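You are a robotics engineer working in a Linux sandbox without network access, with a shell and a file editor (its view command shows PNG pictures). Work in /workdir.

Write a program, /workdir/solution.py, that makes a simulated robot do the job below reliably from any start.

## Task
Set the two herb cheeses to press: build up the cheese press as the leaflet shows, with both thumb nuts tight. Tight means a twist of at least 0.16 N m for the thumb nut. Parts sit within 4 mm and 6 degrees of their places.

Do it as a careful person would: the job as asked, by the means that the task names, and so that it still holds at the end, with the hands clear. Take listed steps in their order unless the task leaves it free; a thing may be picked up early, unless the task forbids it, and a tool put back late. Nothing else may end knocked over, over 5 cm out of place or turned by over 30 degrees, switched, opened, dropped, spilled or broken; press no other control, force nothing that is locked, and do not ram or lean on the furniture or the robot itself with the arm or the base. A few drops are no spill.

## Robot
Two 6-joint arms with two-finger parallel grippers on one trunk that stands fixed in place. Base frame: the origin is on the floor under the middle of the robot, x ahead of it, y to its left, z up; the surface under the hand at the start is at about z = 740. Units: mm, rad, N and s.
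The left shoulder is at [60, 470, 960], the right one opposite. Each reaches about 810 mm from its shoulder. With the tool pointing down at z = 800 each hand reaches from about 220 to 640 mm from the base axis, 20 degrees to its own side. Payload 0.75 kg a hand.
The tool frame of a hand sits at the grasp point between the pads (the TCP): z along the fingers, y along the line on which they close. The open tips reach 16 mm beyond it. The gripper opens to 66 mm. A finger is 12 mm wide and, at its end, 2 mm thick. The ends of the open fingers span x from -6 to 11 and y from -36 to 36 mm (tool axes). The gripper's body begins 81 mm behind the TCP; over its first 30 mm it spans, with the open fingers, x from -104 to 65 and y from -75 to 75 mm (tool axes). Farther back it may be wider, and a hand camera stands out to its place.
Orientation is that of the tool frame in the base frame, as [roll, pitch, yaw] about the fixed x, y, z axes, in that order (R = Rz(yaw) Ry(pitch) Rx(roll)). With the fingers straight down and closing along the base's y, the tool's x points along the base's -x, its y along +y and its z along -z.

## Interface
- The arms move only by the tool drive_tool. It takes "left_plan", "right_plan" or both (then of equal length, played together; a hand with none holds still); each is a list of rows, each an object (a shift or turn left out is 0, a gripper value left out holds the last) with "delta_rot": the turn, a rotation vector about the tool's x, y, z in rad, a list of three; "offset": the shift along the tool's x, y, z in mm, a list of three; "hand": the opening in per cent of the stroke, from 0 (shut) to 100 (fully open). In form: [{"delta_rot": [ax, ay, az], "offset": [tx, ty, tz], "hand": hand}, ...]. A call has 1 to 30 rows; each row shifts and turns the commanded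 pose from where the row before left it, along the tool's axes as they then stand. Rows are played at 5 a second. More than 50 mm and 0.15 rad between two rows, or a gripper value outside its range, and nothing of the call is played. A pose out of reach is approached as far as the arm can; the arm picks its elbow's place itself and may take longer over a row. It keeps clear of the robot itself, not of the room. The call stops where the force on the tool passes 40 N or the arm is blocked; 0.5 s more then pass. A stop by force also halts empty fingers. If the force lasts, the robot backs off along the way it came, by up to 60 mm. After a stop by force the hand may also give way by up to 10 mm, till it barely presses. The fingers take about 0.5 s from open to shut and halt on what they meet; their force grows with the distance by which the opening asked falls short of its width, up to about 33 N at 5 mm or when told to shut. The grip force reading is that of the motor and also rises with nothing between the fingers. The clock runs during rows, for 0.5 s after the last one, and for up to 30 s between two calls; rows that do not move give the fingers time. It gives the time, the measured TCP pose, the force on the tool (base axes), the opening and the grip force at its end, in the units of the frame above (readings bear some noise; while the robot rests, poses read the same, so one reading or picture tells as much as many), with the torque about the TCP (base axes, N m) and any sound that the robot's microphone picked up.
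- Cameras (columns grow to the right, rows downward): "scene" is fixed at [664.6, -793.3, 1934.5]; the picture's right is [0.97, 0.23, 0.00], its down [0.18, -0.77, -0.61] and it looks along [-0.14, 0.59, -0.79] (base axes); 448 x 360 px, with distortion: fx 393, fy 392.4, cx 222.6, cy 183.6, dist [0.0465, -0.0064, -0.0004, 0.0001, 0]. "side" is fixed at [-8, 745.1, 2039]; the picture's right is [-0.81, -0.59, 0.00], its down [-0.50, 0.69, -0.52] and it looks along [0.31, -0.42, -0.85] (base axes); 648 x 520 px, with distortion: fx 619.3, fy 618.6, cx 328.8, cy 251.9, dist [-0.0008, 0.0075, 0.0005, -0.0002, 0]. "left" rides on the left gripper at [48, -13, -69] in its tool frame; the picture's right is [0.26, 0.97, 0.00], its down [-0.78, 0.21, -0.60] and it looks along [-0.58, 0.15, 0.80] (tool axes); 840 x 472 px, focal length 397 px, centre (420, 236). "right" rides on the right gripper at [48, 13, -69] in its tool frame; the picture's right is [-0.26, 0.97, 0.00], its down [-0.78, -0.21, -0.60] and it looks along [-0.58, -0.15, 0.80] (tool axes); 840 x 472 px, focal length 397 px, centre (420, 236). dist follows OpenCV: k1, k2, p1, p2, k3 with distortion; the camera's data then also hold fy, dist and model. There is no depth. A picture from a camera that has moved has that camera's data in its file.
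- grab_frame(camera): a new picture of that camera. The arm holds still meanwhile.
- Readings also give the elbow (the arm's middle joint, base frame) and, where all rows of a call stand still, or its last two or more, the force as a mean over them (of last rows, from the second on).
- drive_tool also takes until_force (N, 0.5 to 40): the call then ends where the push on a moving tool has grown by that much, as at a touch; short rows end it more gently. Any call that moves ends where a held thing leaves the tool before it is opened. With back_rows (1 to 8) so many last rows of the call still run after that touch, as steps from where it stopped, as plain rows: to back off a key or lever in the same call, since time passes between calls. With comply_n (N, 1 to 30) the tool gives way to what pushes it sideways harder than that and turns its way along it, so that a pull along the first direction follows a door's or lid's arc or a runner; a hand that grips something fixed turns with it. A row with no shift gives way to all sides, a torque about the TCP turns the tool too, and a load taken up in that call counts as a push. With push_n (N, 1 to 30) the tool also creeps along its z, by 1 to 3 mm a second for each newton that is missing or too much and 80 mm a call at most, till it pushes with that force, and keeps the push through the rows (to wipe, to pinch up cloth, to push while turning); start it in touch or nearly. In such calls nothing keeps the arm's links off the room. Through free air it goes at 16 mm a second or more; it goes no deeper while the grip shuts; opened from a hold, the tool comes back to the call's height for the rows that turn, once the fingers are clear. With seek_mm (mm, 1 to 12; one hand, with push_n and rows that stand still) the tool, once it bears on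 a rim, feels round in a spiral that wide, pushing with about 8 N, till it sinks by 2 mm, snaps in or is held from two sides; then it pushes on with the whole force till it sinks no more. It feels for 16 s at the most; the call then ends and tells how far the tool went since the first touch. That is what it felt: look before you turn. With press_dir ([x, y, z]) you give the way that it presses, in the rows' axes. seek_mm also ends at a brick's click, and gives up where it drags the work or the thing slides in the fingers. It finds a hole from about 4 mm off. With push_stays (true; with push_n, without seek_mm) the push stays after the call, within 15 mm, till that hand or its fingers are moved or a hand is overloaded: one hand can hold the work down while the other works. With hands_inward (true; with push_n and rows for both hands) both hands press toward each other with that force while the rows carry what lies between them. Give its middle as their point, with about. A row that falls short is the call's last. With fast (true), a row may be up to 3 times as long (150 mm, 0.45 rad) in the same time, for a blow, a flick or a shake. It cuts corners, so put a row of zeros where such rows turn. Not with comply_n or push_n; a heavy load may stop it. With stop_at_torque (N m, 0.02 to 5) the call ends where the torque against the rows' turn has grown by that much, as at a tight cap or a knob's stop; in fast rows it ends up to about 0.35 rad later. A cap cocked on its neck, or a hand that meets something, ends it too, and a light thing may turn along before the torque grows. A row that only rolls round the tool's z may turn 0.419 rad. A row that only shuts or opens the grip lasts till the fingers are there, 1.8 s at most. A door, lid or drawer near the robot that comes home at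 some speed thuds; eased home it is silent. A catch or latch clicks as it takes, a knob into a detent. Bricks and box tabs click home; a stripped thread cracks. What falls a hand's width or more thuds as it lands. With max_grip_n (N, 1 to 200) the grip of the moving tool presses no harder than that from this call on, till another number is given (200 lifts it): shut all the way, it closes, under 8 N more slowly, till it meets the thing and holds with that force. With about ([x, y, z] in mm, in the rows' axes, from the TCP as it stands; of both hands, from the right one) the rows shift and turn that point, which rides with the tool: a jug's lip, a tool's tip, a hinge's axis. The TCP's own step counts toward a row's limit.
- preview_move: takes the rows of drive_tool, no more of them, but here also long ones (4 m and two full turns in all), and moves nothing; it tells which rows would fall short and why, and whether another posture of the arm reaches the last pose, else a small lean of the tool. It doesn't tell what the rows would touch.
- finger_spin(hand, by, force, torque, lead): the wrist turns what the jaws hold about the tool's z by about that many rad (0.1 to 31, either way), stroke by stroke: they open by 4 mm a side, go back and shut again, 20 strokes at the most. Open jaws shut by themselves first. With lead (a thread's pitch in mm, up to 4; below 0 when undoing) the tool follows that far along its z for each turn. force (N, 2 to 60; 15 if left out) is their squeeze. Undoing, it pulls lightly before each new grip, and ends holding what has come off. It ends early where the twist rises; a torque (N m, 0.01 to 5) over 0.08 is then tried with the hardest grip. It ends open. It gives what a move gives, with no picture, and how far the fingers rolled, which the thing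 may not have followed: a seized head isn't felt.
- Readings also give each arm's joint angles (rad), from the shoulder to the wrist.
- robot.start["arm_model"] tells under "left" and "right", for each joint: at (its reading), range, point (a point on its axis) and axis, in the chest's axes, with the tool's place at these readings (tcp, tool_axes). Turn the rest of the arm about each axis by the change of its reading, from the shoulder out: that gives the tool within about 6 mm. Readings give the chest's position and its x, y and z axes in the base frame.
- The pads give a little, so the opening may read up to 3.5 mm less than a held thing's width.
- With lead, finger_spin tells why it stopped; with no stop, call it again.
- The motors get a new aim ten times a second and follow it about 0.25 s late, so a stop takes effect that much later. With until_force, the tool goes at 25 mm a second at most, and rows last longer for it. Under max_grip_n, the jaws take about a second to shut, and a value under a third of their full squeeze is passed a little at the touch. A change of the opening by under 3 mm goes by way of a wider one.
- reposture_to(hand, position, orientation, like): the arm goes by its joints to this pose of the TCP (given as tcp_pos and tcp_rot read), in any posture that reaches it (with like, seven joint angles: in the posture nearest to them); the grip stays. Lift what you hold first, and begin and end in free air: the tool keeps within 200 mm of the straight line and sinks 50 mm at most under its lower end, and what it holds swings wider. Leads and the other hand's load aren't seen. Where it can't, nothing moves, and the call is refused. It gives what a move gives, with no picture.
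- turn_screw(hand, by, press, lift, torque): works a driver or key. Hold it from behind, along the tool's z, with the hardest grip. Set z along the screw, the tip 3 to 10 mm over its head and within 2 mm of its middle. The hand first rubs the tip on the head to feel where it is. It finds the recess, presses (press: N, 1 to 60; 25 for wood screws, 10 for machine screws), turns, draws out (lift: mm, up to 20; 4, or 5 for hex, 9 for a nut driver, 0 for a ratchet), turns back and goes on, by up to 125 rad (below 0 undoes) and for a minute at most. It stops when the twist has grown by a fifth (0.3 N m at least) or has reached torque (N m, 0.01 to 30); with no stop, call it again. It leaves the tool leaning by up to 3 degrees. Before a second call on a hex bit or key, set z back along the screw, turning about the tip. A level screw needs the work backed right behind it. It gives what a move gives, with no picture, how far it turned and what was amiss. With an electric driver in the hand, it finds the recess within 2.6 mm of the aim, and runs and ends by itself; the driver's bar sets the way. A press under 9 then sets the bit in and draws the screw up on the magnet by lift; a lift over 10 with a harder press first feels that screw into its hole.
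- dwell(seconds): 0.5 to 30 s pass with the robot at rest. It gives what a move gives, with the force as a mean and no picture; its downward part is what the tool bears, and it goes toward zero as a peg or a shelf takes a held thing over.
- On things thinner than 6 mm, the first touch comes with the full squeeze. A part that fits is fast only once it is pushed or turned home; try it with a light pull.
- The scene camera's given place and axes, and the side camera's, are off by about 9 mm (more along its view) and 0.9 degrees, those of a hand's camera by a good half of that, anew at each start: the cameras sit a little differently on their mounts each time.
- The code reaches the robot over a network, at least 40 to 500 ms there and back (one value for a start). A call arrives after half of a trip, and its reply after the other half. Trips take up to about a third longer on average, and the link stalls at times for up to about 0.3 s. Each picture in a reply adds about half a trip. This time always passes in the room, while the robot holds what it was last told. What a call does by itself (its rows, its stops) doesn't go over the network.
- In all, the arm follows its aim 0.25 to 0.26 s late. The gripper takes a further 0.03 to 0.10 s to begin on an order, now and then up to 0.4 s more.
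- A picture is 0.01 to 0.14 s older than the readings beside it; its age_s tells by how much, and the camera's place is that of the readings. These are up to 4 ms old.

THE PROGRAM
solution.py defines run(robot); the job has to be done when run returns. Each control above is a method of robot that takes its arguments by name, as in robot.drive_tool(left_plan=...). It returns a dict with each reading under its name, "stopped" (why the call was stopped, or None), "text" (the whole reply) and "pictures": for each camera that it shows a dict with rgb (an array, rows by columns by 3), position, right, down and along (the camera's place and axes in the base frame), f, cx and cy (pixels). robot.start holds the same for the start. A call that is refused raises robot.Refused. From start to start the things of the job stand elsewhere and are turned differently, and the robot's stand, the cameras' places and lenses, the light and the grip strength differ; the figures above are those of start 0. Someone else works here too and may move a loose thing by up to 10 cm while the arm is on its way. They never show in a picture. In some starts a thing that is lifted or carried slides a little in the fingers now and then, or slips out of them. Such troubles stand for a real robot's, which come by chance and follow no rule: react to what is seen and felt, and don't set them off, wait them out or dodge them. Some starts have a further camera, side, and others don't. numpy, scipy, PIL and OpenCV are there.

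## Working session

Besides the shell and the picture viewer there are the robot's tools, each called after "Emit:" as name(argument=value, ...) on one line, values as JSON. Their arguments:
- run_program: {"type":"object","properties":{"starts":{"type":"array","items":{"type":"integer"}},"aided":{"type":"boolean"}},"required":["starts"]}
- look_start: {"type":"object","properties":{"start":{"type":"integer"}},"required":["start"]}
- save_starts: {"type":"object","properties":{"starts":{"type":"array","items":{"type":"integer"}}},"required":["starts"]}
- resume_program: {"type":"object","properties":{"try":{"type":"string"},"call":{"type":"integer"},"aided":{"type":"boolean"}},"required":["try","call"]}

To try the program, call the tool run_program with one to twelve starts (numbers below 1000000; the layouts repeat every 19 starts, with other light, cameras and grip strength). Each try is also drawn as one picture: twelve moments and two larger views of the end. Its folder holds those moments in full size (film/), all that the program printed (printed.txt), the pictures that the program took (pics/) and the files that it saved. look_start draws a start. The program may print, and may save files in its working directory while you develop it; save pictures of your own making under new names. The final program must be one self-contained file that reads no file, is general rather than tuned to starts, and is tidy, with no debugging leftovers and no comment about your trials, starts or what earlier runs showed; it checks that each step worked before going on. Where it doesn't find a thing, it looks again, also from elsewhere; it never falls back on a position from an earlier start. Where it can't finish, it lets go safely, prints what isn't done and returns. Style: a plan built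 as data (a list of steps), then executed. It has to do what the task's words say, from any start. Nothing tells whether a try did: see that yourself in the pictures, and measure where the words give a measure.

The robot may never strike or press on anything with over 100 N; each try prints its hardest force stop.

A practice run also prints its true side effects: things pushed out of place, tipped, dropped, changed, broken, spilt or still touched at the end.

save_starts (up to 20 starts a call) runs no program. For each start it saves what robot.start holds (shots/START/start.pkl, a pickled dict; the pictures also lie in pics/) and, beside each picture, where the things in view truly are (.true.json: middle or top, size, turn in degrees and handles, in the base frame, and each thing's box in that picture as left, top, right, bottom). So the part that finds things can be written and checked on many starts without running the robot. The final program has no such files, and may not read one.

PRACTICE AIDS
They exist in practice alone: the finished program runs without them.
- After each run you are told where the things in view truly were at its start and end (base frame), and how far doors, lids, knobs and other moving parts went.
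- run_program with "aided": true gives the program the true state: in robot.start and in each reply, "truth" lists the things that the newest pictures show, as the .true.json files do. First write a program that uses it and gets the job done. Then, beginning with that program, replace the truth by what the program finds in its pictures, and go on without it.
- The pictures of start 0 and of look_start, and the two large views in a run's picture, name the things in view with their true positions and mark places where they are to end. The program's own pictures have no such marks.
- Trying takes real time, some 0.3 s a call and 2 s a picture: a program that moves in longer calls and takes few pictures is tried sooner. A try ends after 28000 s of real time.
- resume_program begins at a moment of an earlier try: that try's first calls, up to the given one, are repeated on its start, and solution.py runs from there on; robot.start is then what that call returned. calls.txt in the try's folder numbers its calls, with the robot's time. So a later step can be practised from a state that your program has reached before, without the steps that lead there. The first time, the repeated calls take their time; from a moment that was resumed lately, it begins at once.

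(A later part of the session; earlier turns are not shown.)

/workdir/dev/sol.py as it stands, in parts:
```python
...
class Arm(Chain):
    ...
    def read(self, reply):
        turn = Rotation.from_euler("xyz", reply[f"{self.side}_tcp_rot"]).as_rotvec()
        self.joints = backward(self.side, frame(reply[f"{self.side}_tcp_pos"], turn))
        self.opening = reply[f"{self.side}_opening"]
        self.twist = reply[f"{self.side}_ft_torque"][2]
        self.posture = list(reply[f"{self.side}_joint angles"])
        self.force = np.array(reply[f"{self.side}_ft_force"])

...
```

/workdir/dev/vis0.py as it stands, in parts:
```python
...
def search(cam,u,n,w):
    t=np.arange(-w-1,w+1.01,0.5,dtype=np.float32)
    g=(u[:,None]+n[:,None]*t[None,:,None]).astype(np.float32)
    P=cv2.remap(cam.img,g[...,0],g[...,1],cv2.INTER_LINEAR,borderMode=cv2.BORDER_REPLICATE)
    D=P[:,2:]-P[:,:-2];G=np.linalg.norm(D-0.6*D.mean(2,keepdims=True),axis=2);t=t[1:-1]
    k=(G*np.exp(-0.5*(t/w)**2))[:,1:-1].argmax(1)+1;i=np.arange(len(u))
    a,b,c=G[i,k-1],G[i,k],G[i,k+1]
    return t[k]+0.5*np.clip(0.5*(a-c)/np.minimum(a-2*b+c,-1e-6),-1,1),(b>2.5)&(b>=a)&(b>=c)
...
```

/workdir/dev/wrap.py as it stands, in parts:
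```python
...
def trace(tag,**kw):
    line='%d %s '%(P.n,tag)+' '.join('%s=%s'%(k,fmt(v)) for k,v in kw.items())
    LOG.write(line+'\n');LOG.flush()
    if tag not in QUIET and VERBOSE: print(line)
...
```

Emit:
run_program(starts=[60,61,63,64,65,66,67,69,70,73,74,75], aided=true)

```text
start 60: the program ran to its end; ended at 2030 s after 1233 calls; force stops 0; side effects: none; picture: runs/038_start60/film.png
truly, at the start (base frame, mm): cheese press base middle [437.0, -115.0, 830.0], turned -163.0 degrees; whey tray middle [383.0, 125.0, 751.0], turned -95.0 degrees; draining grid middle [588.0, 87.0, 757.0], turned 75.0 degrees; pressing bar middle [280.0, -536.0, 748.0], turned -70.0 degrees; cheese mould middle [383.0, 353.0, 770.0], turned 54.0 degrees; herb cheese middle [425.0, -316.0, 771.0], turned 3.0 degrees; wooden follower middle [558.0, -367.0, 760.0], turned -88.0 degrees; press spring middle [725.0, -494.0, 758.0], turned -110.0 degrees; brass washer middle [647.0, -613.0, 743.0], turned 160.0 degrees; cheese mould middle [583.0, 311.0, 770.0], turned 114.0 degrees; herb cheese middle [516.0, -501.0, 763.0], turned 5.0 degrees; wooden follower middle [542.0, -674.0, 760.0], turned -49.0 degrees; press spring middle [603.0, -576.0, 758.0], turned -127.0 degrees; brass washer middle [636.0, -261.0, 743.0], turned 41.0 degrees; thumb nut middle [383.0, -561.0, 749.0], turned -34.0 degrees; thumb nut middle [282.0, -265.0, 749.0], turned -29.0 degrees
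truly, at the end (base frame, mm): cheese press base middle [436.0, -115.0, 830.0], turned -163.0 degrees; whey tray middle [436.0, -116.0, 764.0], turned -163.0 degrees; draining grid middle [437.0, -114.0, 774.0], turned 17.0 degrees; pressing bar middle [437.0, -114.0, 860.0], turned -163.0 degrees; cheese mould middle [396.0, -126.0, 792.0], turned -174.0 degrees; herb cheese middle [479.0, -100.0, 789.0], turned 129.0 degrees; wooden follower middle [477.0, -101.0, 832.0], turned -54.0 degrees; press spring middle [535.0, -83.0, 886.0], turned -68.0 degrees; brass washer middle [337.0, -146.0, 907.0], turned -134.0 degrees; cheese mould middle [478.0, -101.0, 792.0], turned -38.0 degrees; herb cheese middle [396.0, -126.0, 789.0], turned 81.0 degrees; wooden follower middle [395.0, -127.0, 832.0], turned 37.0 degrees; press spring middle [336.0, -148.0, 886.0], turned -71.0 degrees; brass washer middle [537.0, -83.0, 907.0], turned 48.0 degrees; thumb nut middle [537.0, -84.0, 920.0], turned -177.0 degrees; thumb nut middle [336.0, -146.0, 920.0], turned -13.0 degrees
Setback while trying to fit the second mould: INJECTED drop of the mould
Setback while trying to fit the second washer: INJECTED drop of the washer
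The first nut is tight: 0.24 N m beyond its free run.
The second nut is tight: 0.27 N m beyond its free run.
The cheeses are set to press.

start 61: the program ran to its end; ended at 2652 s after 1261 calls; force stops 0; side effects: none; picture: runs/038_start61/film.png
truly, at the start (base frame, mm): cheese press base middle [461.0, -50.0, 830.0], turned 42.0 degrees; whey tray middle [401.0, 191.0, 751.0], turned 178.0 degrees; draining grid middle [587.0, 190.0, 757.0], turned -105.0 degrees; pressing bar middle [641.0, -417.0, 748.0], turned 91.0 degrees; cheese mould middle [529.0, 483.0, 770.0], turned -165.0 degrees; herb cheese middle [340.0, -380.0, 763.0], turned 57.0 degrees; wooden follower middle [545.0, -235.0, 760.0], turned -83.0 degrees; press spring middle [657.0, -49.0, 758.0], turned -71.0 degrees; brass washer middle [266.0, -438.0, 743.0], turned 133.0 degrees; cheese mould middle [302.0, 299.0, 770.0], turned -37.0 degrees; herb cheese middle [479.0, -425.0, 763.0], turned -29.0 degrees; wooden follower middle [566.0, -313.0, 760.0], turned 93.0 degrees; press spring middle [697.0, -314.0, 758.0], turned -77.0 degrees; brass washer middle [580.0, -397.0, 743.0], turned 34.0 degrees; thumb nut middle [656.0, -118.0, 749.0], turned -20.0 degrees; thumb nut middle [311.0, -216.0, 749.0], turned 123.0 degrees
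truly, at the end (base frame, mm): cheese press base middle [462.0, -49.0, 830.0], turned 42.0 degrees; whey tray middle [462.0, -48.0, 764.0], turned -138.0 degrees; draining grid middle [462.0, -48.0, 774.0], turned -138.0 degrees; pressing bar middle [462.0, -48.0, 860.0], turned 42.0 degrees; herb cheese middle [431.0, -77.0, 789.0], turned 121.0 degrees; wooden follower middle [496.0, -19.0, 832.0], turned -65.0 degrees; press spring middle [540.0, 21.0, 886.0], turned -64.0 degrees; brass washer middle [540.0, 22.0, 907.0], turned -25.0 degrees; cheese mould middle [430.0, -78.0, 792.0], turned 111.0 degrees; herb cheese middle [495.0, -19.0, 789.0], turned 39.0 degrees; wooden follower middle [431.0, -77.0, 832.0], turned 157.0 degrees; press spring middle [384.0, -120.0, 886.0], turned -49.0 degrees; brass washer middle [383.0, -120.0, 907.0], turned 69.0 degrees; thumb nut middle [540.0, 21.0, 920.0], turned -6.0 degrees; thumb nut middle [384.0, -119.0, 920.0], turned 161.0 degrees; lollipop middle [360.0, 765.0, 780.0], turned -90.0 degrees
Setback while trying to fit the grid: INJECTED drop of the grid
Setback while trying to fit the first cheese: INJECTED drop of the cheese
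Setback while trying to fit the first washer: INJECTED drop of the washer
The first nut is tight: 0.25 N m beyond its free run.
The second nut is tight: 0.28 N m beyond its free run.
The cheeses are set to press.

start 63: the program ran to its end; ended at 665 s after 245 calls; force stops 0; side effects: none; picture: runs/038_start63/film.png
truly, at the start (base frame, mm): cheese press base middle [449.0, -55.0, 830.0], turned -98.0 degrees; whey tray middle [356.0, 207.0, 751.0], turned 59.0 degrees; draining grid middle [516.0, 201.0, 757.0], turned -97.0 degrees; pressing bar middle [560.0, -499.0, 748.0], turned 91.0 degrees; cheese mould middle [433.0, 395.0, 770.0], turned 37.0 degrees; herb cheese middle [453.0, -337.0, 771.0], turned -39.0 degrees; wooden follower middle [608.0, -43.0, 760.0], turned -47.0 degrees; press spring middle [426.0, -499.0, 758.0], turned -121.0 degrees; brass washer middle [473.0, -541.0, 743.0], turned 31.0 degrees; cheese mould middle [674.0, 401.0, 770.0], turned -16.0 degrees; herb cheese middle [410.0, -578.0, 763.0], turned 1.0 degrees; wooden follower middle [469.0, -437.0, 760.0], turned 76.0 degrees; press spring middle [355.0, -403.0, 758.0], turned 72.0 degrees; brass washer middle [762.0, -491.0, 743.0], turned 1.0 degrees; thumb nut middle [592.0, -177.0, 749.0], turned -96.0 degrees; thumb nut middle [663.0, -252.0, 749.0], turned -180.0 degrees
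truly, at the end (base frame, mm): cheese press base middle [449.0, -55.0, 830.0], turned -98.0 degrees; whey tray middle [382.0, 21.0, 761.0], turned -73.0 degrees; draining grid middle [516.0, 201.0, 757.0], turned -97.0 degrees; pressing bar middle [560.0, -499.0, 748.0], turned 91.0 degrees; cheese mould middle [433.0, 395.0, 770.0], turned 37.0 degrees; herb cheese middle [453.0, -337.0, 771.0], turned -39.0 degrees; wooden follower middle [608.0, -43.0, 760.0], turned -47.0 degrees; press spring middle [426.0, -499.0, 758.0], turned -121.0 degrees; brass washer middle [473.0, -541.0, 743.0], turned 31.0 degrees; cheese mould middle [674.0, 401.0, 770.0], turned -16.0 degrees; herb cheese middle [410.0, -578.0, 763.0], turned 1.0 degrees; wooden follower middle [469.0, -437.0, 760.0], turned 76.0 degrees; press spring middle [355.0, -403.0, 758.0], turned 72.0 degrees; brass washer middle [762.0, -491.0, 743.0], turned 1.0 degrees; thumb nut middle [592.0, -177.0, 749.0], turned -96.0 degrees; thumb nut middle [663.0, -252.0, 749.0], turned -180.0 degrees
Setback while trying to fit the tray: INJECTED drop of the tray
Setback while trying to fit the tray: the fingers missed the tray
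Setback while trying to fit the tray: the fingers missed the tray
Setback while trying to fit the tray: the fingers missed the tray
Setback while trying to fit the tray: the fingers missed the tray
Setback while trying to fit the tray: the fingers missed the tray
Not done: fit the tray; fit the grid; fit the first mould; fit the second mould; fit the first cheese; fit the second cheese; fit the first follower; fit the second follower; make room for the last parts; fit the bar; fit the first spring; fit the second spring; fit the first washer; fit the second washer; fit the first nut; fit the second nut; tighten the first nut; tighten the second nut

start 64: the program ran to its end; ended at 1611 s after 859 calls; force stops 0; side effects: none; picture: runs/038_start64/film.png
truly, at the start (base frame, mm): cheese press base middle [516.0, -60.0, 830.0], turned -86.0 degrees; whey tray middle [361.0, 275.0, 751.0], turned 166.0 degrees; draining grid middle [536.0, 234.0, 757.0], turned -104.0 degrees; pressing bar middle [624.0, -285.0, 748.0], turned -87.0 degrees; cheese mould middle [658.0, 197.0, 770.0], turned -160.0 degrees; herb cheese middle [431.0, -323.0, 771.0], turned 112.0 degrees; wooden follower middle [767.0, -441.0, 760.0], turned 108.0 degrees; press spring middle [413.0, -427.0, 758.0], turned -179.0 degrees; brass washer middle [564.0, -541.0, 743.0], turned 69.0 degrees; cheese mould middle [547.0, 433.0, 770.0], turned 47.0 degrees; herb cheese middle [376.0, -60.0, 763.0], turned -13.0 degrees; wooden follower middle [447.0, -508.0, 760.0], turned -8.0 degrees; press spring middle [705.0, -322.0, 758.0], turned -50.0 degrees; brass washer middle [563.0, -411.0, 743.0], turned 132.0 degrees; thumb nut middle [527.0, -303.0, 749.0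], turned 67.0 degrees; thumb nut middle [344.0, -496.0, 749.0], turned -36.0 degrees
truly, at the end (base frame, mm): cheese press base middle [516.0, -60.0, 830.0], turned -86.0 degrees; whey tray middle [517.0, -61.0, 764.0], turned 94.0 degrees; draining grid middle [516.0, -60.0, 774.0], turned -87.0 degrees; pressing bar middle [516.0, -60.0, 860.0], turned -85.0 degrees; cheese mould middle [513.0, -17.0, 792.0], turned -176.0 degrees; herb cheese middle [518.0, -104.0, 789.0], turned 60.0 degrees; wooden follower middle [513.0, -16.0, 832.0], turned 151.0 degrees; press spring middle [523.0, -165.0, 886.0], turned -178.0 degrees; brass washer middle [564.0, -541.0, 743.0], turned 69.0 degrees; cheese mould middle [519.0, -103.0, 792.0], turned -111.0 degrees; herb cheese middle [513.0, -15.0, 789.0], turned -22.0 degrees; wooden follower middle [519.0, -102.0, 832.0], turned -30.0 degrees; press spring middle [645.0, -192.0, 749.0], turned -75.0 degrees; brass washer middle [563.0, -411.0, 743.0], turned 132.0 degrees; thumb nut middle [527.0, -303.0, 749.0], turned 67.0 degrees; thumb nut middle [344.0, -496.0, 749.0], turned -36.0 degrees
Setback while trying to fit the grid: the grid is not where it was
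Setback while trying to fit the grid: INJECTED drop of the grid
Setback while trying to fit the first cheese: the right arm stopped short (stopped in row 8 (right hand): the held thing left the tool; the commanded pose is now the measured one)
Setback while trying to fit the second spring: INJECTED drop of the spring
Setback while trying to fit the second spring: no arm can bring the spring to its place
Setback while trying to fit the second spring: no arm can bring the spring to its place
Setback while trying to fit the second spring: no arm can bring the spring to its place
Setback while trying to fit the second spring: no arm can bring the spring to its place
Setback while trying to fit the second spring: no arm can bring the spring to its place
Not done: fit the second spring; fit the first washer; fit the second washer; fit the first nut; fit the second nut; tighten the first nut; tighten the second nut

start 65: the program ran to its end; ended at 1975 s after 1118 calls; force stops 0; side effects: none; picture: runs/038_start65/film.png
truly, at the start (base frame, mm): cheese press base middle [373.0, -13.0, 830.0], turned 47.0 degrees; whey tray middle [359.0, 313.0, 751.0], turned 4.0 degrees; draining grid middle [600.0, 244.0, 757.0], turned 16.0 degrees; pressing bar middle [671.0, -429.0, 748.0], turned -173.0 degrees; cheese mould middle [373.0, 441.0, 770.0], turned -70.0 degrees; herb cheese middle [492.0, -454.0, 763.0], turned -14.0 degrees; wooden follower middle [557.0, -176.0, 760.0], turned -84.0 degrees; press spring middle [534.0, -237.0, 758.0], turned 129.0 degrees; brass washer middle [535.0, -561.0, 743.0], turned 26.0 degrees; cheese mould middle [607.0, 397.0, 770.0], turned -58.0 degrees; herb cheese middle [605.0, -537.0, 763.0],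 turned 178.0 degrees; wooden follower middle [613.0, -76.0, 760.0], turned -156.0 degrees; press spring middle [574.0, -343.0, 758.0], turned 113.0 degrees; brass washer middle [348.0, -349.0, 743.0], turned -177.0 degrees; thumb nut middle [297.0, -468.0, 749.0], turned 162.0 degrees; thumb nut middle [608.0, -255.0, 749.0], turned 62.0 degrees
truly, at the end (base frame, mm): cheese press base middle [372.0, -13.0, 830.0], turned 48.0 degrees; whey tray middle [372.0, -14.0, 764.0], turned -132.0 degrees; draining grid middle [373.0, -13.0, 774.0], turned 47.0 degrees; pressing bar middle [372.0, -12.0, 860.0], turned -132.0 degrees; cheese mould middle [343.0, -45.0, 792.0], turned -153.0 degrees; herb cheese middle [343.0, -46.0, 789.0], turned 78.0 degrees; wooden follower middle [343.0, -44.0, 832.0], turned 15.0 degrees; press spring middle [303.0, -91.0, 886.0], turned 167.0 degrees; brass washer middle [301.0, -90.0, 907.0], turned 99.0 degrees; cheese mould middle [401.0, 19.0, 792.0], turned -48.0 degrees; herb cheese middle [400.0, 18.0, 789.0], turned -115.0 degrees; wooden follower middle [400.0, 19.0, 832.0], turned -133.0 degrees; press spring middle [443.0, 63.0, 886.0], turned -111.0 degrees; brass washer middle [443.0, 64.0, 907.0], turned 32.0 degrees; thumb nut middle [301.0, -91.0, 920.0], turned -134.0 degrees; thumb nut middle [443.0, 65.0, 920.0], turned 78.0 degrees
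Setback while trying to fit the bar: INJECTED drop of the bar
Setback while trying to fit the second nut: INJECTED drop of the nut
The first nut is tight: 0.24 N m beyond its free run.
The second nut is tight: 0.25 N m beyond its free run.
The cheeses are set to press.

start 66: the program ran to its end; ended at 2596 s after 1430 calls; force stops 0; side effects: none; picture: runs/038_start66/film.png
truly, at the start (base frame, mm): cheese press base middle [383.0, -60.0, 830.0], turned 8.0 degrees; whey tray middle [347.0, 130.0, 751.0], turned 47.0 degrees; draining grid middle [650.0, 312.0, 757.0], turned -84.0 degrees; pressing bar middle [634.0, -321.0, 748.0], turned -90.0 degrees; cheese mould middle [602.0, 132.0, 770.0], turned 103.0 degrees; herb cheese middle [631.0, 18.0, 763.0], turned -77.0 degrees; wooden follower middle [314.0, -356.0, 760.0], turned -93.0 degrees; press spring middle [534.0, -342.0, 758.0], turned -88.0 degrees; brass washer middle [578.0, -373.0, 743.0], turned 90.0 degrees; cheese mould middle [400.0, 411.0, 770.0], turned -82.0 degrees; herb cheese middle [537.0, -244.0, 763.0], turned 106.0 degrees; wooden follower middle [704.0, -484.0, 760.0], turned 61.0 degrees; press spring middle [371.0, -382.0, 758.0], turned -114.0 degrees; brass washer middle [705.0, -347.0, 743.0], turned 55.0 degrees; thumb nut middle [541.0, -466.0, 749.0], turned -86.0 degrees; thumb nut middle [457.0, -495.0, 749.0], turned -62.0 degrees
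truly, at the end (base frame, mm): cheese press base middle [382.0, -63.0, 830.0], turned 8.0 degrees; whey tray middle [383.0, -64.0, 764.0], turned 8.0 degrees; draining grid middle [384.0, -64.0, 774.0], turned -171.0 degrees; pressing bar middle [381.0, -63.0, 860.0], turned -172.0 degrees; cheese mould middle [341.0, -70.0, 792.0], turned 33.0 degrees; herb cheese middle [424.0, -58.0, 789.0], turned -89.0 degrees; wooden follower middle [340.0, -69.0, 832.0], turned -125.0 degrees; press spring middle [278.0, -78.0, 886.0], turned -48.0 degrees; brass washer middle [278.0, -78.0, 907.0], turned 139.0 degrees; cheese mould middle [425.0, -58.0, 792.0], turned 44.0 degrees; herb cheese middle [341.0, -71.0, 789.0], turned 126.0 degrees; wooden follower middle [426.0, -58.0, 832.0], turned -4.0 degrees; press spring middle [485.0, -49.0, 886.0], turned 89.0 degrees; brass washer middle [487.0, -47.0, 907.0], turned 92.0 degrees; thumb nut middle [486.0, -48.0, 920.0], turned -76.0 degrees; thumb nut middle [278.0, -78.0, 920.0], turned -135.0 degrees
Setback while trying to fit the second cheese: INJECTED drop of the cheese
Setback while trying to fit the first follower: INJECTED drop of the follower
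Setback while trying to fit the second follower: INJECTED drop of the follower
Setback while trying to fit the bar: INJECTED drop of the bar
Setback while trying to fit the first spring: INJECTED drop of the spring
Setback while trying to fit the first nut: INJECTED drop of the nut
Setback while trying to fit the first nut: the nut is not where it was
Setback while trying to fit the second nut: INJECTED drop of the nut
The first nut is tight: 0.25 N m beyond its free run.
The second nut is tight: 0.25 N m beyond its free run.
The cheeses are set to press.

start 67: the program ran to its end; ended at 1064 s after 434 calls; force stops 0; side effects: none; picture: runs/038_start67/film.png
truly, at the start (base frame, mm): cheese press base middle [363.0, -53.0, 830.0], turned 179.0 degrees; whey tray middle [506.0, 149.0, 751.0], turned -90.0 degrees; draining grid middle [654.0, 50.0, 757.0], turned -58.0 degrees; pressing bar middle [622.0, -462.0, 748.0], turned -89.0 degrees; cheese mould middle [377.0, 174.0, 770.0], turned 108.0 degrees; herb cheese middle [715.0, -128.0, 763.0], turned -147.0 degrees; wooden follower middle [658.0, -254.0, 760.0], turned -77.0 degrees; press spring middle [719.0, -291.0, 758.0], turned 10.0 degrees; brass washer middle [436.0, -542.0, 743.0], turned -25.0 degrees; cheese mould middle [678.0, 389.0, 770.0], turned -37.0 degrees; herb cheese middle [462.0, -188.0, 763.0], turned -106.0 degrees; wooden follower middle [615.0, -125.0, 760.0], turned 75.0 degrees; press spring middle [429.0, -592.0, 758.0], turned 2.0 degrees; brass washer middle [533.0, -469.0, 743.0], turned -82.0 degrees; thumb nut middle [651.0, -645.0, 749.0], turned 71.0 degrees; thumb nut middle [307.0, -249.0, 749.0], turned 48.0 degrees
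truly, at the end (base frame, mm): cheese press base middle [363.0, -53.0, 830.0], turned 179.0 degrees; whey tray middle [364.0, -53.0, 764.0], turned -1.0 degrees; draining grid middle [363.0, -54.0, 774.0], turned 178.0 degrees; pressing bar middle [622.0, -462.0, 748.0], turned -89.0 degrees; cheese mould middle [319.0, -53.0, 792.0], turned 122.0 degrees; herb cheese middle [715.0, -128.0, 763.0], turned -147.0 degrees; wooden follower middle [658.0, -254.0, 760.0], turned -77.0 degrees; press spring middle [719.0, -291.0, 758.0], turned 10.0 degrees; brass washer middle [436.0, -542.0, 743.0], turned -25.0 degrees; cheese mould middle [407.0, -55.0, 792.0], turned -57.0 degrees; herb cheese middle [462.0, -188.0, 763.0], turned -106.0 degrees; wooden follower middle [615.0, -125.0, 760.0], turned 75.0 degrees; press spring middle [429.0, -592.0, 758.0], turned 2.0 degrees; brass washer middle [533.0, -469.0, 743.0], turned -82.0 degrees; thumb nut middle [651.0, -645.0, 749.0], turned 71.0 degrees; thumb nut middle [307.0, -249.0, 749.0], turned 48.0 degrees
Setback while trying to fit the grid: INJECTED drop of the grid
Setback while trying to fit the second mould: INJECTED drop of the mould
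Setback while trying to fit the second mould: the mould sits askew
Setback while trying to fit the second mould: no arm can bring the mould to its place
Setback while trying to fit the second mould: no arm can bring the mould to its place
Setback while trying to fit the second mould: no arm can bring the mould to its place
Setback while trying to fit the second mould: no arm can bring the mould to its place
Setback while trying to fit the second mould: no arm can bring the mould to its place
Not done: fit the second mould; fit the first cheese; fit the second cheese; fit the first follower; fit the second follower; make room for the last parts; fit the bar; fit the first spring; fit the second spring; fit the first washer; fit the second washer; fit the first nut; fit the second nut; tighten the first nut; tighten the second nut

start 69: the program ran to its end; ended at 3724 s after 1070 calls; force stops 0; side effects: none; picture: runs/038_start69/film.png
truly, at the start (base frame, mm): cheese press base middle [499.0, -37.0, 830.0], turned -88.0 degrees; whey tray middle [325.0, 241.0, 751.0], turned -107.0 degrees; draining grid middle [644.0, 235.0, 757.0], turned 170.0 degrees; pressing bar middle [625.0, -279.0, 748.0], turned -83.0 degrees; cheese mould middle [502.0, 186.0, 770.0], turned -31.0 degrees; herb cheese middle [640.0, -95.0, 763.0], turned 53.0 degrees; wooden follower middle [546.0, -222.0, 760.0], turned -104.0 degrees; press spring middle [581.0, -457.0, 758.0], turned 149.0 degrees; brass washer middle [433.0, -435.0, 743.0], turned 131.0 degrees; cheese mould middle [567.0, 371.0, 770.0], turned -112.0 degrees; herb cheese middle [368.0, 69.0, 763.0], turned -16.0 degrees; wooden follower middle [327.0, -512.0, 760.0], turned -138.0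 degrees; press spring middle [557.0, -353.0, 758.0], turned -140.0 degrees; brass washer middle [612.0, -577.0, 743.0], turned 145.0 degrees; thumb nut middle [340.0, -378.0, 749.0], turned 103.0 degrees; thumb nut middle [632.0, -473.0, 749.0], turned -77.0 degrees
truly, at the end (base frame, mm): cheese press base middle [499.0, -37.0, 830.0], turned -88.0 degrees; whey tray middle [498.0, -36.0, 764.0], turned -88.0 degrees; draining grid middle [498.0, -34.0, 774.0], turned 92.0 degrees; pressing bar middle [625.0, -279.0, 748.0], turned -83.0 degrees; cheese mould middle [500.0, -79.0, 792.0], turned 47.0 degrees; herb cheese middle [693.0, -9.0, 766.0], turned -4.0 degrees; wooden follower middle [546.0, -222.0, 760.0], turned -104.0 degrees; press spring middle [581.0, -457.0, 758.0], turned 149.0 degrees; brass washer middle [433.0, -435.0, 743.0], turned 131.0 degrees; cheese mould middle [497.0, 9.0, 792.0], turned 124.0 degrees; herb cheese middle [500.0, -80.0, 789.0], turned -82.0 degrees; wooden follower middle [327.0, -512.0, 760.0], turned -138.0 degrees; press spring middle [557.0, -353.0, 758.0], turned -140.0 degrees; brass washer middle [612.0, -577.0, 743.0], turned 145.0 degrees; thumb nut middle [340.0, -378.0, 749.0], turned 103.0 degrees; thumb nut middle [632.0, -473.0, 749.0], turned -77.0 degrees
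Setback while trying to fit the tray: INJECTED drop of the tray
Setback while trying to fit the first mould: INJECTED drop of the mould
Setback while trying to fit the second mould: INJECTED drop of the mould
Setback while trying to fit the second cheese: INJECTED drop of the cheese
Setback while trying to fit the second cheese: a cheese is nowhere to be seen
Setback while trying to fit the second cheese: no arm can bring the cheese to its place
Setback while trying to fit the second cheese: no arm can bring the cheese to its place
Setback while trying to fit the second cheese: no arm can bring the cheese to its place
Setback while trying to fit the second cheese: no arm can bring the cheese to its place
Setback while trying to fit the second cheese: a cheese is nowhere to be seen
Setback while trying to fit the second cheese: a cheese is nowhere to be seen
Setback while trying to fit the second cheese: a cheese is nowhere to be seen
Setback while trying to fit the second cheese: a cheese is nowhere to be seen
Not done: fit the second cheese; fit the first follower; fit the second follower; make room for the last parts; fit the bar; fit the first spring; fit the second spring; fit the first washer; fit the second washer; fit the first nut; fit the second nut; tighten the first nut; tighten the second nut

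start 70: the program ran to its end; ended at 2747 s after 1397 calls; force stops 0; side effects: none; picture: runs/038_start70/film.png
truly, at the start (base frame, mm): cheese press base middle [415.0, 44.0, 830.0], turned 152.0 degrees; whey tray middle [397.0, 259.0, 751.0], turned -38.0 degrees; draining grid middle [615.0, 288.0, 757.0], turned 41.0 degrees; pressing bar middle [598.0, -297.0, 748.0], turned -93.0 degrees; cheese mould middle [450.0, 462.0, 770.0], turned -39.0 degrees; herb cheese middle [697.0, -386.0, 763.0], turned -107.0 degrees; wooden follower middle [363.0, -156.0, 760.0], turned -26.0 degrees; press spring middle [492.0, -360.0, 758.0], turned 117.0 degrees; brass washer middle [618.0, -105.0, 743.0], turned 167.0 degrees; cheese mould middle [671.0, 477.0, 770.0], turned 156.0 degrees; herb cheese middle [473.0, -435.0, 763.0], turned -30.0 degrees; wooden follower middle [531.0, -278.0, 760.0], turned -1.0 degrees; press spring middle [570.0, -142.0, 758.0], turned -150.0 degrees; brass washer middle [322.0, -332.0, 743.0], turned -24.0 degrees; thumb nut middle [321.0, -441.0, 749.0], turned 58.0 degrees; thumb nut middle [558.0, -535.0, 749.0], turned -56.0 degrees
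truly, at the end (base frame, mm): cheese press base middle [415.0, 44.0, 830.0], turned 152.0 degrees; whey tray middle [414.0, 43.0, 764.0], turned 152.0 degrees; draining grid middle [415.0, 43.0, 774.0], turned 151.0 degrees; pressing bar middle [415.0, 44.0, 860.0], turned -28.0 degrees; cheese mould middle [452.0, 23.0, 792.0], turned -107.0 degrees; herb cheese middle [379.0, 63.0, 789.0], turned -40.0 degrees; wooden follower middle [377.0, 63.0, 832.0], turned 173.0 degrees; press spring middle [321.0, 92.0, 886.0], turned 83.0 degrees; brass washer middle [322.0, 93.0, 907.0], turned -160.0 degrees; cheese mould middle [378.0, 64.0, 792.0], turned -13.0 degrees; herb cheese middle [454.0, 24.0, 789.0], turned -174.0 degrees; wooden follower middle [453.0, 24.0, 832.0], turned 29.0 degrees; press spring middle [508.0, -6.0, 886.0], turned -137.0 degrees; brass washer middle [508.0, -5.0, 907.0], turned -165.0 degrees; thumb nut middle [508.0, -5.0, 920.0], turned -59.0 degrees; thumb nut middle [322.0, 93.0, 920.0], turned 2.0 degrees
Setback while trying to fit the grid: the grid is not where it was
Setback while trying to fit the second cheese: the right arm stopped short (stopped in row 4 (right hand): the held thing left the tool; the commanded pose is now the measured one)
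Setback while trying to fit the second follower: INJECTED drop of the follower
Setback while trying to fit the bar: INJECTED drop of the bar
Setback while trying to fit the second spring: INJECTED drop of the spring
Setback while trying to fit the first washer: INJECTED drop of the washer
Setback while trying to fit the second nut: the nut is not where it was
Setback while trying to fit the second nut: INJECTED drop of the nut
The first nut is tight: 0.26 N m beyond its free run.
The second nut is tight: 0.39 N m beyond its free run.
The cheeses are set to press.

start 73: the program ran to its end; ended at 3334 s after 1355 calls; force stops 0; side effects: none; picture: runs/038_start73/film.png
truly, at the start (base frame, mm): cheese press base middle [446.0, -102.0, 830.0], turned 11.0 degrees; whey tray middle [472.0, 146.0, 751.0], turned 129.0 degrees; draining grid middle [723.0, 253.0, 757.0], turned 20.0 degrees; pressing bar middle [736.0, -345.0, 748.0], turned 13.0 degrees; cheese mould middle [613.0, 83.0, 770.0], turned 94.0 degrees; herb cheese middle [355.0, -312.0, 763.0], turned 145.0 degrees; wooden follower middle [289.0, -489.0, 760.0], turned -83.0 degrees; press spring middle [572.0, -525.0, 758.0], turned 135.0 degrees; brass washer middle [300.0, -387.0, 743.0], turned -86.0 degrees; cheese mould middle [565.0, 416.0, 770.0], turned -38.0 degrees; herb cheese middle [510.0, -279.0, 767.0], turned 105.0 degrees; wooden follower middle [629.0, -3.0, 760.0], turned 107.0 degrees; press spring middle [521.0, -370.0, 758.0], turned -1.0 degrees; brass washer middle [630.0, -478.0, 743.0], turned 67.0 degrees; thumb nut middle [601.0, -241.0, 749.0], turned -31.0 degrees; thumb nut middle [519.0, -483.0, 749.0], turned -51.0 degrees
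truly, at the end (base frame, mm): cheese press base middle [446.0, -102.0, 830.0], turned 11.0 degrees; whey tray middle [447.0, -102.0, 764.0], turned 11.0 degrees; draining grid middle [447.0, -103.0, 774.0], turned 12.0 degrees; pressing bar middle [446.0, -102.0, 860.0], turned 11.0 degrees; cheese mould middle [489.0, -94.0, 792.0], turned -135.0 degrees; herb cheese middle [405.0, -111.0, 789.0], turned 176.0 degrees; wooden follower middle [405.0, -111.0, 832.0], turned -23.0 degrees; press spring middle [344.0, -123.0, 886.0], turned -168.0 degrees; brass washer middle [549.0, -82.0, 907.0], turned 147.0 degrees; cheese mould middle [405.0, -111.0, 792.0], turned -7.0 degrees; herb cheese middle [489.0, -94.0, 789.0], turned 134.0 degrees; wooden follower middle [489.0, -94.0, 832.0], turned 78.0 degrees; press spring middle [550.0, -82.0, 886.0], turned -66.0 degrees; brass washer middle [343.0, -121.0, 907.0], turned 120.0 degrees; thumb nut middle [4.0, 168.0, 60.0], turned -15.0 degrees; thumb nut middle [343.0, -121.0, 927.0], turned 4.0 degrees
Setback while trying to fit the first mould: the left arm stopped short (stopped in row 10 (left hand): the held thing left the tool; the commanded pose is now the measured one)
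Setback while trying to fit the second spring: INJECTED drop of the spring
Setback while trying to fit the first washer: INJECTED drop of the washer
Setback while trying to fit the second nut: the nut did not stay in the press
Setback while trying to fit the second nut: a nut is nowhere to be seen
Setback while trying to fit the second nut: a nut is nowhere to be seen
Setback while trying to fit the second nut: a nut is nowhere to be seen
Setback while trying to fit the second nut: a nut is nowhere to be seen
Setback while trying to fit the second nut: a nut is nowhere to be seen
Not done: fit the second nut; tighten the first nut; tighten the second nut

start 74: the program ran to its end; ended at 1891 s after 1157 calls; force stops 0; side effects: none; picture: runs/038_start74/film.png
truly, at the start (base frame, mm): cheese press base middle [403.0, 104.0, 830.0], turned 119.0 degrees; whey tray middle [370.0, 356.0, 751.0], turned 153.0 degrees; draining grid middle [659.0, 305.0, 757.0], turned 161.0 degrees; pressing bar middle [672.0, -266.0, 748.0], turned 94.0 degrees; cheese mould middle [614.0, 456.0, 770.0], turned -96.0 degrees; herb cheese middle [559.0, -252.0, 767.0], turned -126.0 degrees; wooden follower middle [588.0, 124.0, 760.0], turned -56.0 degrees; press spring middle [546.0, -331.0, 758.0], turned -3.0 degrees; brass washer middle [597.0, -361.0, 743.0], turned 67.0 degrees; cheese mould middle [682.0, 549.0, 770.0], turned 19.0 degrees; herb cheese middle [394.0, -246.0, 763.0], turned 103.0 degrees; wooden follower middle [624.0, 18.0, 760.0], turned 70.0 degrees; press spring middle [521.0, -377.0, 758.0], turned -63.0 degrees; brass washer middle [621.0, -106.0, 743.0], turned 109.0 degrees; thumb nut middle [298.0, -76.0, 749.0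], turned -82.0 degrees; thumb nut middle [489.0, -428.0, 749.0], turned -18.0 degrees
truly, at the end (base frame, mm): cheese press base middle [403.0, 104.0, 830.0], turned 119.0 degrees; whey tray middle [404.0, 104.0, 764.0], turned 119.0 degrees; draining grid middle [403.0, 105.0, 774.0], turned 119.0 degrees; pressing bar middle [404.0, 103.0, 860.0], turned 119.0 degrees; cheese mould middle [424.0, 66.0, 792.0], turned -112.0 degrees; herb cheese middle [426.0, 67.0, 789.0], turned -46.0 degrees; wooden follower middle [424.0, 67.0, 832.0], turned -78.0 degrees; press spring middle [453.0, 11.0, 886.0], turned 144.0 degrees; brass washer middle [453.0, 12.0, 907.0], turned 104.0 degrees; cheese mould middle [383.0, 142.0, 792.0], turned 116.0 degrees; herb cheese middle [384.0, 141.0, 789.0], turned -63.0 degrees; wooden follower middle [383.0, 141.0, 832.0], turned -63.0 degrees; press spring middle [353.0, 194.0, 886.0], turned 106.0 degrees; brass washer middle [353.0, 195.0, 907.0], turned -123.0 degrees; thumb nut middle [454.0, 12.0, 920.0], turned -58.0 degrees; thumb nut middle [353.0, 196.0, 920.0], turned -155.0 degrees
Setback while trying to fit the bar: INJECTED drop of the bar
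The first nut is tight: 0.25 N m beyond its free run.
The second nut is tight: 0.24 N m beyond its free run.
The cheeses are set to press.

start 75: the program ran to its end; ended at 2426 s after 1289 calls; force stops 0; side effects: none; picture: runs/038_start75/film.png
truly, at the start (base frame, mm): cheese press base middle [396.0, 92.0, 830.0], turned -49.0 degrees; whey tray middle [370.0, 441.0, 751.0], turned 132.0 degrees; draining grid middle [601.0, 178.0, 757.0], turned -91.0 degrees; pressing bar middle [635.0, -230.0, 748.0], turned -92.0 degrees; cheese mould middle [677.0, 367.0, 770.0], turned -50.0 degrees; herb cheese middle [460.0, -483.0, 763.0], turned -131.0 degrees; wooden follower middle [722.0, -283.0, 760.0], turned 8.0 degrees; press spring middle [538.0, -469.0, 758.0], turned -38.0 degrees; brass washer middle [526.0, -148.0, 743.0], turned -132.0 degrees; cheese mould middle [363.0, 279.0, 770.0], turned 2.0 degrees; herb cheese middle [360.0, -301.0, 763.0], turned 159.0 degrees; wooden follower middle [292.0, -117.0, 760.0], turned -91.0 degrees; press spring middle [577.0, -102.0, 758.0], turned -15.0 degrees; brass washer middle [537.0, -283.0, 743.0], turned 23.0 degrees; thumb nut middle [689.0, -419.0, 749.0], turned -76.0 degrees; thumb nut middle [332.0, -202.0, 749.0], turned 47.0 degrees
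truly, at the end (base frame, mm): cheese press base middle [397.0, 92.0, 830.0], turned -49.0 degrees; whey tray middle [397.0, 93.0, 764.0], turned 131.0 degrees; draining grid middle [397.0, 92.0, 774.0], turned -49.0 degrees; pressing bar middle [397.0, 91.0, 860.0], turned -49.0 degrees; cheese mould middle [369.0, 124.0, 792.0], turned 180.0 degrees; herb cheese middle [370.0, 124.0, 789.0], turned 113.0 degrees; wooden follower middle [369.0, 123.0, 832.0], turned 143.0 degrees; press spring middle [328.0, 171.0, 886.0], turned -85.0 degrees; brass washer middle [328.0, 171.0, 907.0], turned 176.0 degrees; cheese mould middle [424.0, 60.0, 792.0], turned 17.0 degrees; herb cheese middle [426.0, 60.0, 789.0], turned -7.0 degrees; wooden follower middle [425.0, 62.0, 832.0], turned -73.0 degrees; press spring middle [465.0, 12.0, 886.0], turned 3.0 degrees; brass washer middle [465.0, 12.0, 907.0], turned 163.0 degrees; thumb nut middle [466.0, 13.0, 920.0], turned -18.0 degrees; thumb nut middle [328.0, 171.0, 920.0], turned 36.0 degrees
Setback while trying to fit the grid: INJECTED drop of the grid
Setback while trying to fit the second mould: INJECTED drop of the mould
Setback while trying to fit the second follower: INJECTED drop of the follower
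Setback while trying to fit the second nut: INJECTED drop of the nut
The first nut is tight: 0.23 N m beyond its free run.
The second nut is tight: 0.26 N m beyond its free run.
The cheeses are set to press.
```

```bash
cd /workdir/runs; awk '/step name=fit the second nut/,0' 038_start73/trace.txt | grep -v -E " (guess|hover|down) " | cut -c1-170 | sed 's/inhand.*//; s/press=.*//' | head -75
```

```text
942 step name=fit the second nut t=1761.90 cpu=293.53 wall=1903.20
942 plan arm=right cost=5.43 direct=True tilt=31.00 slant=(0 0 0) at=[601.22 -239.58 739.78] lie=0.08
946 lower height=33.30 astray=3.78 force=[0.90 0.60 0.50]
947 lower height=16.21 astray=1.92 force=[-0.50 -0.30 1.20]
948 lower height=2.82 astray=2.40 force=[-2.60 -1.00 1.10]
949 lower height=-0.03 astray=0.55 force=[-3.60 -1.90 1.40]
950 lower height=20.54 astray=1.08 force=[-3.60 -1.90 1.40]
951 lower height=19.57 astray=3.04 force=[1.50 0.40 0.20]
952 lower height=15.94 astray=0.43 force=[1.60 0.10 -0.80]
953 lower height=15.97 astray=0.13 force=[1.30 0.50 -0.30]
954 lower height=13.59 astray=0.74 force=[0.70 0.10 1.60]
955 lower height=10.81 astray=0.83 force=[0.90 -0.40 1.00]
956 lower height=4.32 astray=3.75 force=[-3.40 -0.10 1.50]
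957 lower height=-0.68 astray=3.85 force=[-2.70 -1.90 1.50]
958 shut opening=29.70
959 lift moved=[-2.91 -0.77 24.27] flip=[-4.08 -16.78 -8.49 10.83 8.07 -19.61] way=[-0.12 -27.39 3.08 19.52 23.20 -20.91]
961 truth kind=nut err=[-0.18 -0.36 0.42] yaw=0.00 tilt=(0.00 0.63) 
961 held sighting=(0.60 0.80 1.00 1.00 44.95) at=[4.53 -0.05 22.88] axis=[-0.50 -0.00 -0.86] 
961 lower height=28.11 astray=1.70 force=[-4.50 -3.10 -1.60]
962 lower height=18.89 astray=2.57 force=[0.50 0.20 2.50]
963 lower height=6.63 astray=2.31 force=[-1.30 -0.10 -0.10]
964 lower height=0.73 astray=0.90 force=[1.00 1.80 0.80]
965 lower height=0.44 astray=0.86 force=[-0.50 0.80 1.20]
966 truth kind=nut err=[0.02 0.44 0.22] yaw=0.00 tilt=(1.00 0.23) 
966 held sighting=(0.60 0.85 1.00 1.00 48.95) at=[4.50 -0.08 22.92] axis=[-0.50 -0.00 -0.86] 
966 lower height=12.32 astray=0.70 force=[-0.50 0.80 1.20]
967 lower height=11.34 astray=1.54 force=[0.40 0.70 1.30]
968 lower height=5.30 astray=1.54 force=[1.20 -0.50 1.30]
969 lower height=5.12 astray=2.54 force=[1.40 0.10 1.40]
970 lower height=2.64 astray=2.86 force=[-0.30 -0.60 2.00]
971 lower height=2.45 astray=3.36 force=[-0.30 1.30 5.70]
972 truth kind=nut err=[-0.96 0.06 1.03] yaw=0.00 tilt=(1.00 0.88) 
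972 held sighting=(0.60 0.78 1.00 0.97 42.95) at=[4.58 -0.09 22.81] axis=[-0.50 -0.00 -0.86] 
972 placed short=2.45 error=[1.52 2.80 2.50] tilt=0.88
974 SOUND l=heard: thud
975 SOUND l=heard: thud
975 lift moved=[-0.26 0.14 25.06] flip=[-0.34 -27.34 -9.37 -5.50 1.23 -1.71] way=[-0.19 -10.46 -32.43 2.08 42.83 -3.24]
976 SOUND l=heard: thud
980 seat sighting=(1.24 0.04 0.01 0.01 -151.80) error=[2.06 2.80 0.36] home=[107.06 2.80 178.36]
985 doubt hoped=(2.72 0.07 0.00 0.00 -301.30) rival=None error=None
985 SETBACK why=the nut did not stay in the press
993 examined spot=[550.40 -77.26 750.00] found=None axis=None
1055 SETBACK why=a nut is nowhere to be seen
1065 examined spot=[549.52 -80.45 918.27] found=None axis=None
1130 SETBACK why=a nut is nowhere to be seen
1140 examined spot=[549.55 -80.49 918.26] found=None axis=None
1205 SETBACK why=a nut is nowhere to be seen
1215 examined spot=[549.57 -80.51 918.26] found=None axis=None
1280 SETBACK why=a nut is nowhere to be seen
1289 examined spot=[549.58 -80.53 918.26] found=None axis=None
1354 SETBACK why=a nut is nowhere to be seen
```

```bash
cd /workdir/dev; cat > t72.py <<'EOF'
import glob,re,collections,numpy as np
S=collections.defaultdict(list)
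for d in sorted(glob.glob('/workdir/runs/03[4-8]_*')):
    L=open(d+'/trace.txt').read().split('\n');kind=None
    for i,l in enumerate(L):
        p=l.split()
        if len(p)<2: continue
        if p[1]=='step': kind=re.search(r'name=(.*) t=',l).group(1).split()[-1]
        if p[1]=='placed':
            e=np.array(re.search(r'error=\[(.*?)\]',l).group(1).split(),float);sh=float(re.search(r'short=(\S+)',l).group(1));tilt=float(re.search(r'tilt=(\S+)',l).group(1))
            nx=next((x for x in L[i+1:] if any(k in x for k in(' placed ',' step ',' SETBACK '))),'')
            let=any(' seat ' in x for x in L[i+1:L.index(nx,i+1)]) if nx else False
            # astray when passing the gate
            S[kind].append((d[-11:],p[0],round(np.hypot(*e[:2]),1),e[2],sh,tilt,'ok' if ' step ' in nx else 'BAD' if let else 'retry'))
for k,v in S.items():
    ok=np.array([x[2:6] for x in v if x[6]=='ok'])
    print(k,len(ok),'lat',np.percentile(ok[:,0],[50,90,97,100]).round(1),'z',np.percentile(ok[:,1],[0,10,50,90,97,100]).round(1),'short',np.percentile(ok[:,2],[0,50,90,97,100]).round(1),'tilt',np.percentile(ok[:,3],[50,90,100]).round(1))
    print('   ',[tuple(map(str,x[:1]+x[2:])) for x in v if x[6]=='BAD'],len([x for x in v if x[6]=='retry']))
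print([x for x in S['nut'] if x[6]!='ok' or x[3]>1 or x[2]>2])
EOF
python t72.py | sed 's/np.float64//g'
```

```text
tray 47 lat [1.  1.8 2.3 2.8] z [-2.7 -1.8 -0.6  0.5  2.4  3.5] short [-3.  -1.1  0.8  2.1  2.9] tilt [0.5 0.8 1.3]
    [] 9
grid 49 lat [1.7 2.8 3.4 3.4] z [-15.5   0.7   1.2   1.8   2.2   2.8] short [-1.7  1.   1.9  2.1  2.2] tilt [0.4 1.  1.6]
    [] 1
mould 91 lat [1.1 2.  2.6 3. ] z [-2.6 -1.9 -0.9 -0.   0.8  2.3] short [-3.  -1.   0.2  0.8  2.2] tilt [0.5 0.9 2.1]
    [('034_start23', '1.3', '-1.96', '-1.88', '0.43', 'BAD'), ('034_start23', '1.4', '0.42', '-0.52', '0.11', 'BAD'), ('034_start23', '2.6', '-0.53', '-0.53', '0.83', 'BAD'), ('034_start23', '1.5', '-0.52', '-0.71', '0.3', 'BAD'), ('034_start23', '1.3', '-1.14', '-1.2', '0.26', 'BAD'), ('034_start24', '0.7', '-1.05', '-1.28', '0.28', 'BAD'), ('034_start24', '0.6', '-3.1', '-3.12', '0.14', 'BAD'), ('038_start67', '1.2', '-3.03', '-3.09', '0.85', 'BAD')] 7
cheese 80 lat [1.4 2.2 2.8 3.4] z [-4.4 -2.3 -0.5  0.4  0.7  0.8] short [-4.3 -0.6  0.3  0.5  0.6] tilt [0.6 1.7 2.4]
    [('034_start30', '2.6', '-0.97', '-1.27', '0.7', 'BAD'), ('036_start37', '1.6', '-1.45', '-1.36', '0.94', 'BAD')] 2
follower 80 lat [1.6 2.7 3.1 3.4] z [-1.1 -0.5 -0.1  0.7  1.1  1.7] short [-1.7 -0.3  0.4  0.6  0.6] tilt [0.7 1.8 2.4]
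    [] 3
bar 39 lat [1.  1.6 2.1 2.3] z [-0.5 -0.3  0.2  2.1  3.9  4.3] short [-0.8  0.1  1.9  3.9  5.2] tilt [0.4 1.5 4.4]
    [] 4
spring 77 lat [1.  1.6 1.9 2. ] z [-18.5  -1.4  -0.5   0.3   0.7   1.6] short [-2.1 -0.5  0.3  0.4  1.5] tilt [0.4 0.9 2.4]
    [] 6
washer 74 lat [0.8 1.3 1.7 2. ] z [-2.  -1.5 -0.4  0.3  0.9  2.1] short [-1.9 -0.2  0.4  0.5  1.8] tilt [ 0.8  4.5 20.9]
    [] 13
nut 73 lat [0.2 0.4 0.5 1.4] z [-0.1  0.2  0.7  1.   1.1  1.2] short [-0.1  0.6  1.   1.1  1.2] tilt [0.3 0.7 1.2]
    [('038_start73', '3.2', '2.5', '2.45', '0.88', 'BAD')] 2
[('034_start21', '911', (0.3), (1.14), 1.18, 0.38, 'ok'), ('034_start22', '880', (0.3), (1.12), 1.21, 0.32, 'ok'), ('034_start26', '953', (0.1), (1.17), 1.05, 0.3, 'ok'), ('036_start38', '1098', (0.2), (1.09), 0.96, 0.13, 'ok'), ('036_start47', '778', (0.3), (1.05), 1.0, 0.39, 'ok'), ('037_start59', '741', (6.0), (3.19), 3.16, 1.21, 'retry'), ('038_start60', '846', (0.3), (1.2), 1.09, 0.27, 'ok'), ('038_start65', '788', (0.2), (1.05), 1.08, 0.58, 'ok'), ('038_start66', '944', (6.6), (3.04), 3.03, 0.92, 'retry'), ('038_start73', '972', (3.2), (2.5), 2.45, 0.88, 'BAD')]
```

```bash
cd /workdir/dev; cat > t73.py <<'EOF'
import glob,re,collections,numpy as np
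ENT=dict(tray=12,grid=18,mould=7,cheese=23,follower=10,bar=69,spring=51,washer=15,nut=3)
SL=dict(tray=.8,grid=.8,mould=.7,cheese=.8,follower=.6,bar=.7,spring=.6,washer=.6,nut=.5)
S=collections.defaultdict(list)
for d in sorted(glob.glob('/workdir/runs/03[5-8]_*')):
    kind=None;seg=[];segs=[]
    for l in open(d+'/trace.txt'):
        p=l.split()
        if len(p)<2: continue
        if p[1]=='step': kind=re.search(r'name=(.*) t=',l).group(1).split()[-1];segs=[];seg=[]
        if p[1]=='lower': seg.append((float(p[2][7:]),float(p[3][7:])))
        if p[1]=='jiggle': seg.append(None)
        if p[1] in('held','hover','shut'): segs.append(seg);seg=[]
        if p[1]=='placed':
            e=ENT[kind];c=[s for s in segs if s and s[0] and abs(s[0][0]-e-9)<3.5]
            if c:
                s=c[-1];jig=None in s;s=[x for x in s if x]
                lined=any(h<e+6.5 and h>e+2.5 and a<SL[kind]*1.1**i for i,(h,a) in enumerate([x for x in s if x[0]<e+6.5]))
                pre=[x for x in s if x[0]>e+.5][-1]
                S[kind].append((lined,pre[1],jig or s[-1][0]>max(1.8,min(e/2,6))))
            segs=[]
for k,v in S.items():
    v=np.array(v,float);L=v[:,0]>0
    print(k,'lined',L.sum(),'bad',v[L,2].sum(),'| not',(~L).sum(),'bad',v[~L,2].sum(),'| by astray before entry',[(hi,int(((v[:,1]>=lo)&(v[:,1]<hi)).sum()),int(v[(v[:,1]>=lo)&(v[:,1]<hi),2].sum())) for lo,hi in((0,.5),(.5,1),(1,1.5),(1.5,2),(2,9))])
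EOF
python t73.py
```

```text
tray lined 12 bad 2.0 | not 22 bad 1.0 | by astray before entry [(0.5, 4, 0), (1, 5, 1), (1.5, 5, 1), (2, 6, 1), (9, 14, 0)]
grid lined 14 bad 0.0 | not 24 bad 2.0 | by astray before entry [(0.5, 5, 0), (1, 8, 0), (1.5, 7, 0), (2, 3, 0), (9, 15, 2)]
mould lined 22 bad 0.0 | not 47 bad 0.0 | by astray before entry [(0.5, 10, 0), (1, 16, 0), (1.5, 11, 0), (2, 9, 0), (9, 23, 0)]
cheese lined 40 bad 0.0 | not 24 bad 0.0 | by astray before entry [(0.5, 8, 0), (1, 23, 0), (1.5, 15, 0), (2, 8, 0), (9, 10, 0)]
follower lined 24 bad 0.0 | not 41 bad 1.0 | by astray before entry [(0.5, 10, 0), (1, 23, 0), (1.5, 11, 0), (2, 6, 0), (9, 15, 1)]
bar lined 22 bad 10.0 | not 11 bad 7.0 | by astray before entry [(0.5, 7, 4), (1, 10, 6), (1.5, 8, 2), (2, 1, 1), (9, 7, 4)]
spring lined 37 bad 3.0 | not 24 bad 2.0 | by astray before entry [(0.5, 12, 0), (1, 11, 1), (1.5, 17, 2), (2, 8, 1), (9, 13, 1)]
washer lined 27 bad 11.0 | not 32 bad 7.0 | by astray before entry [(0.5, 10, 2), (1, 20, 4), (1.5, 12, 4), (2, 7, 2), (9, 10, 6)]
nut lined 26 bad 0.0 | not 32 bad 3.0 | by astray before entry [(0.5, 8, 0), (1, 30, 0), (1.5, 8, 0), (2, 3, 0), (9, 9, 3)]
```

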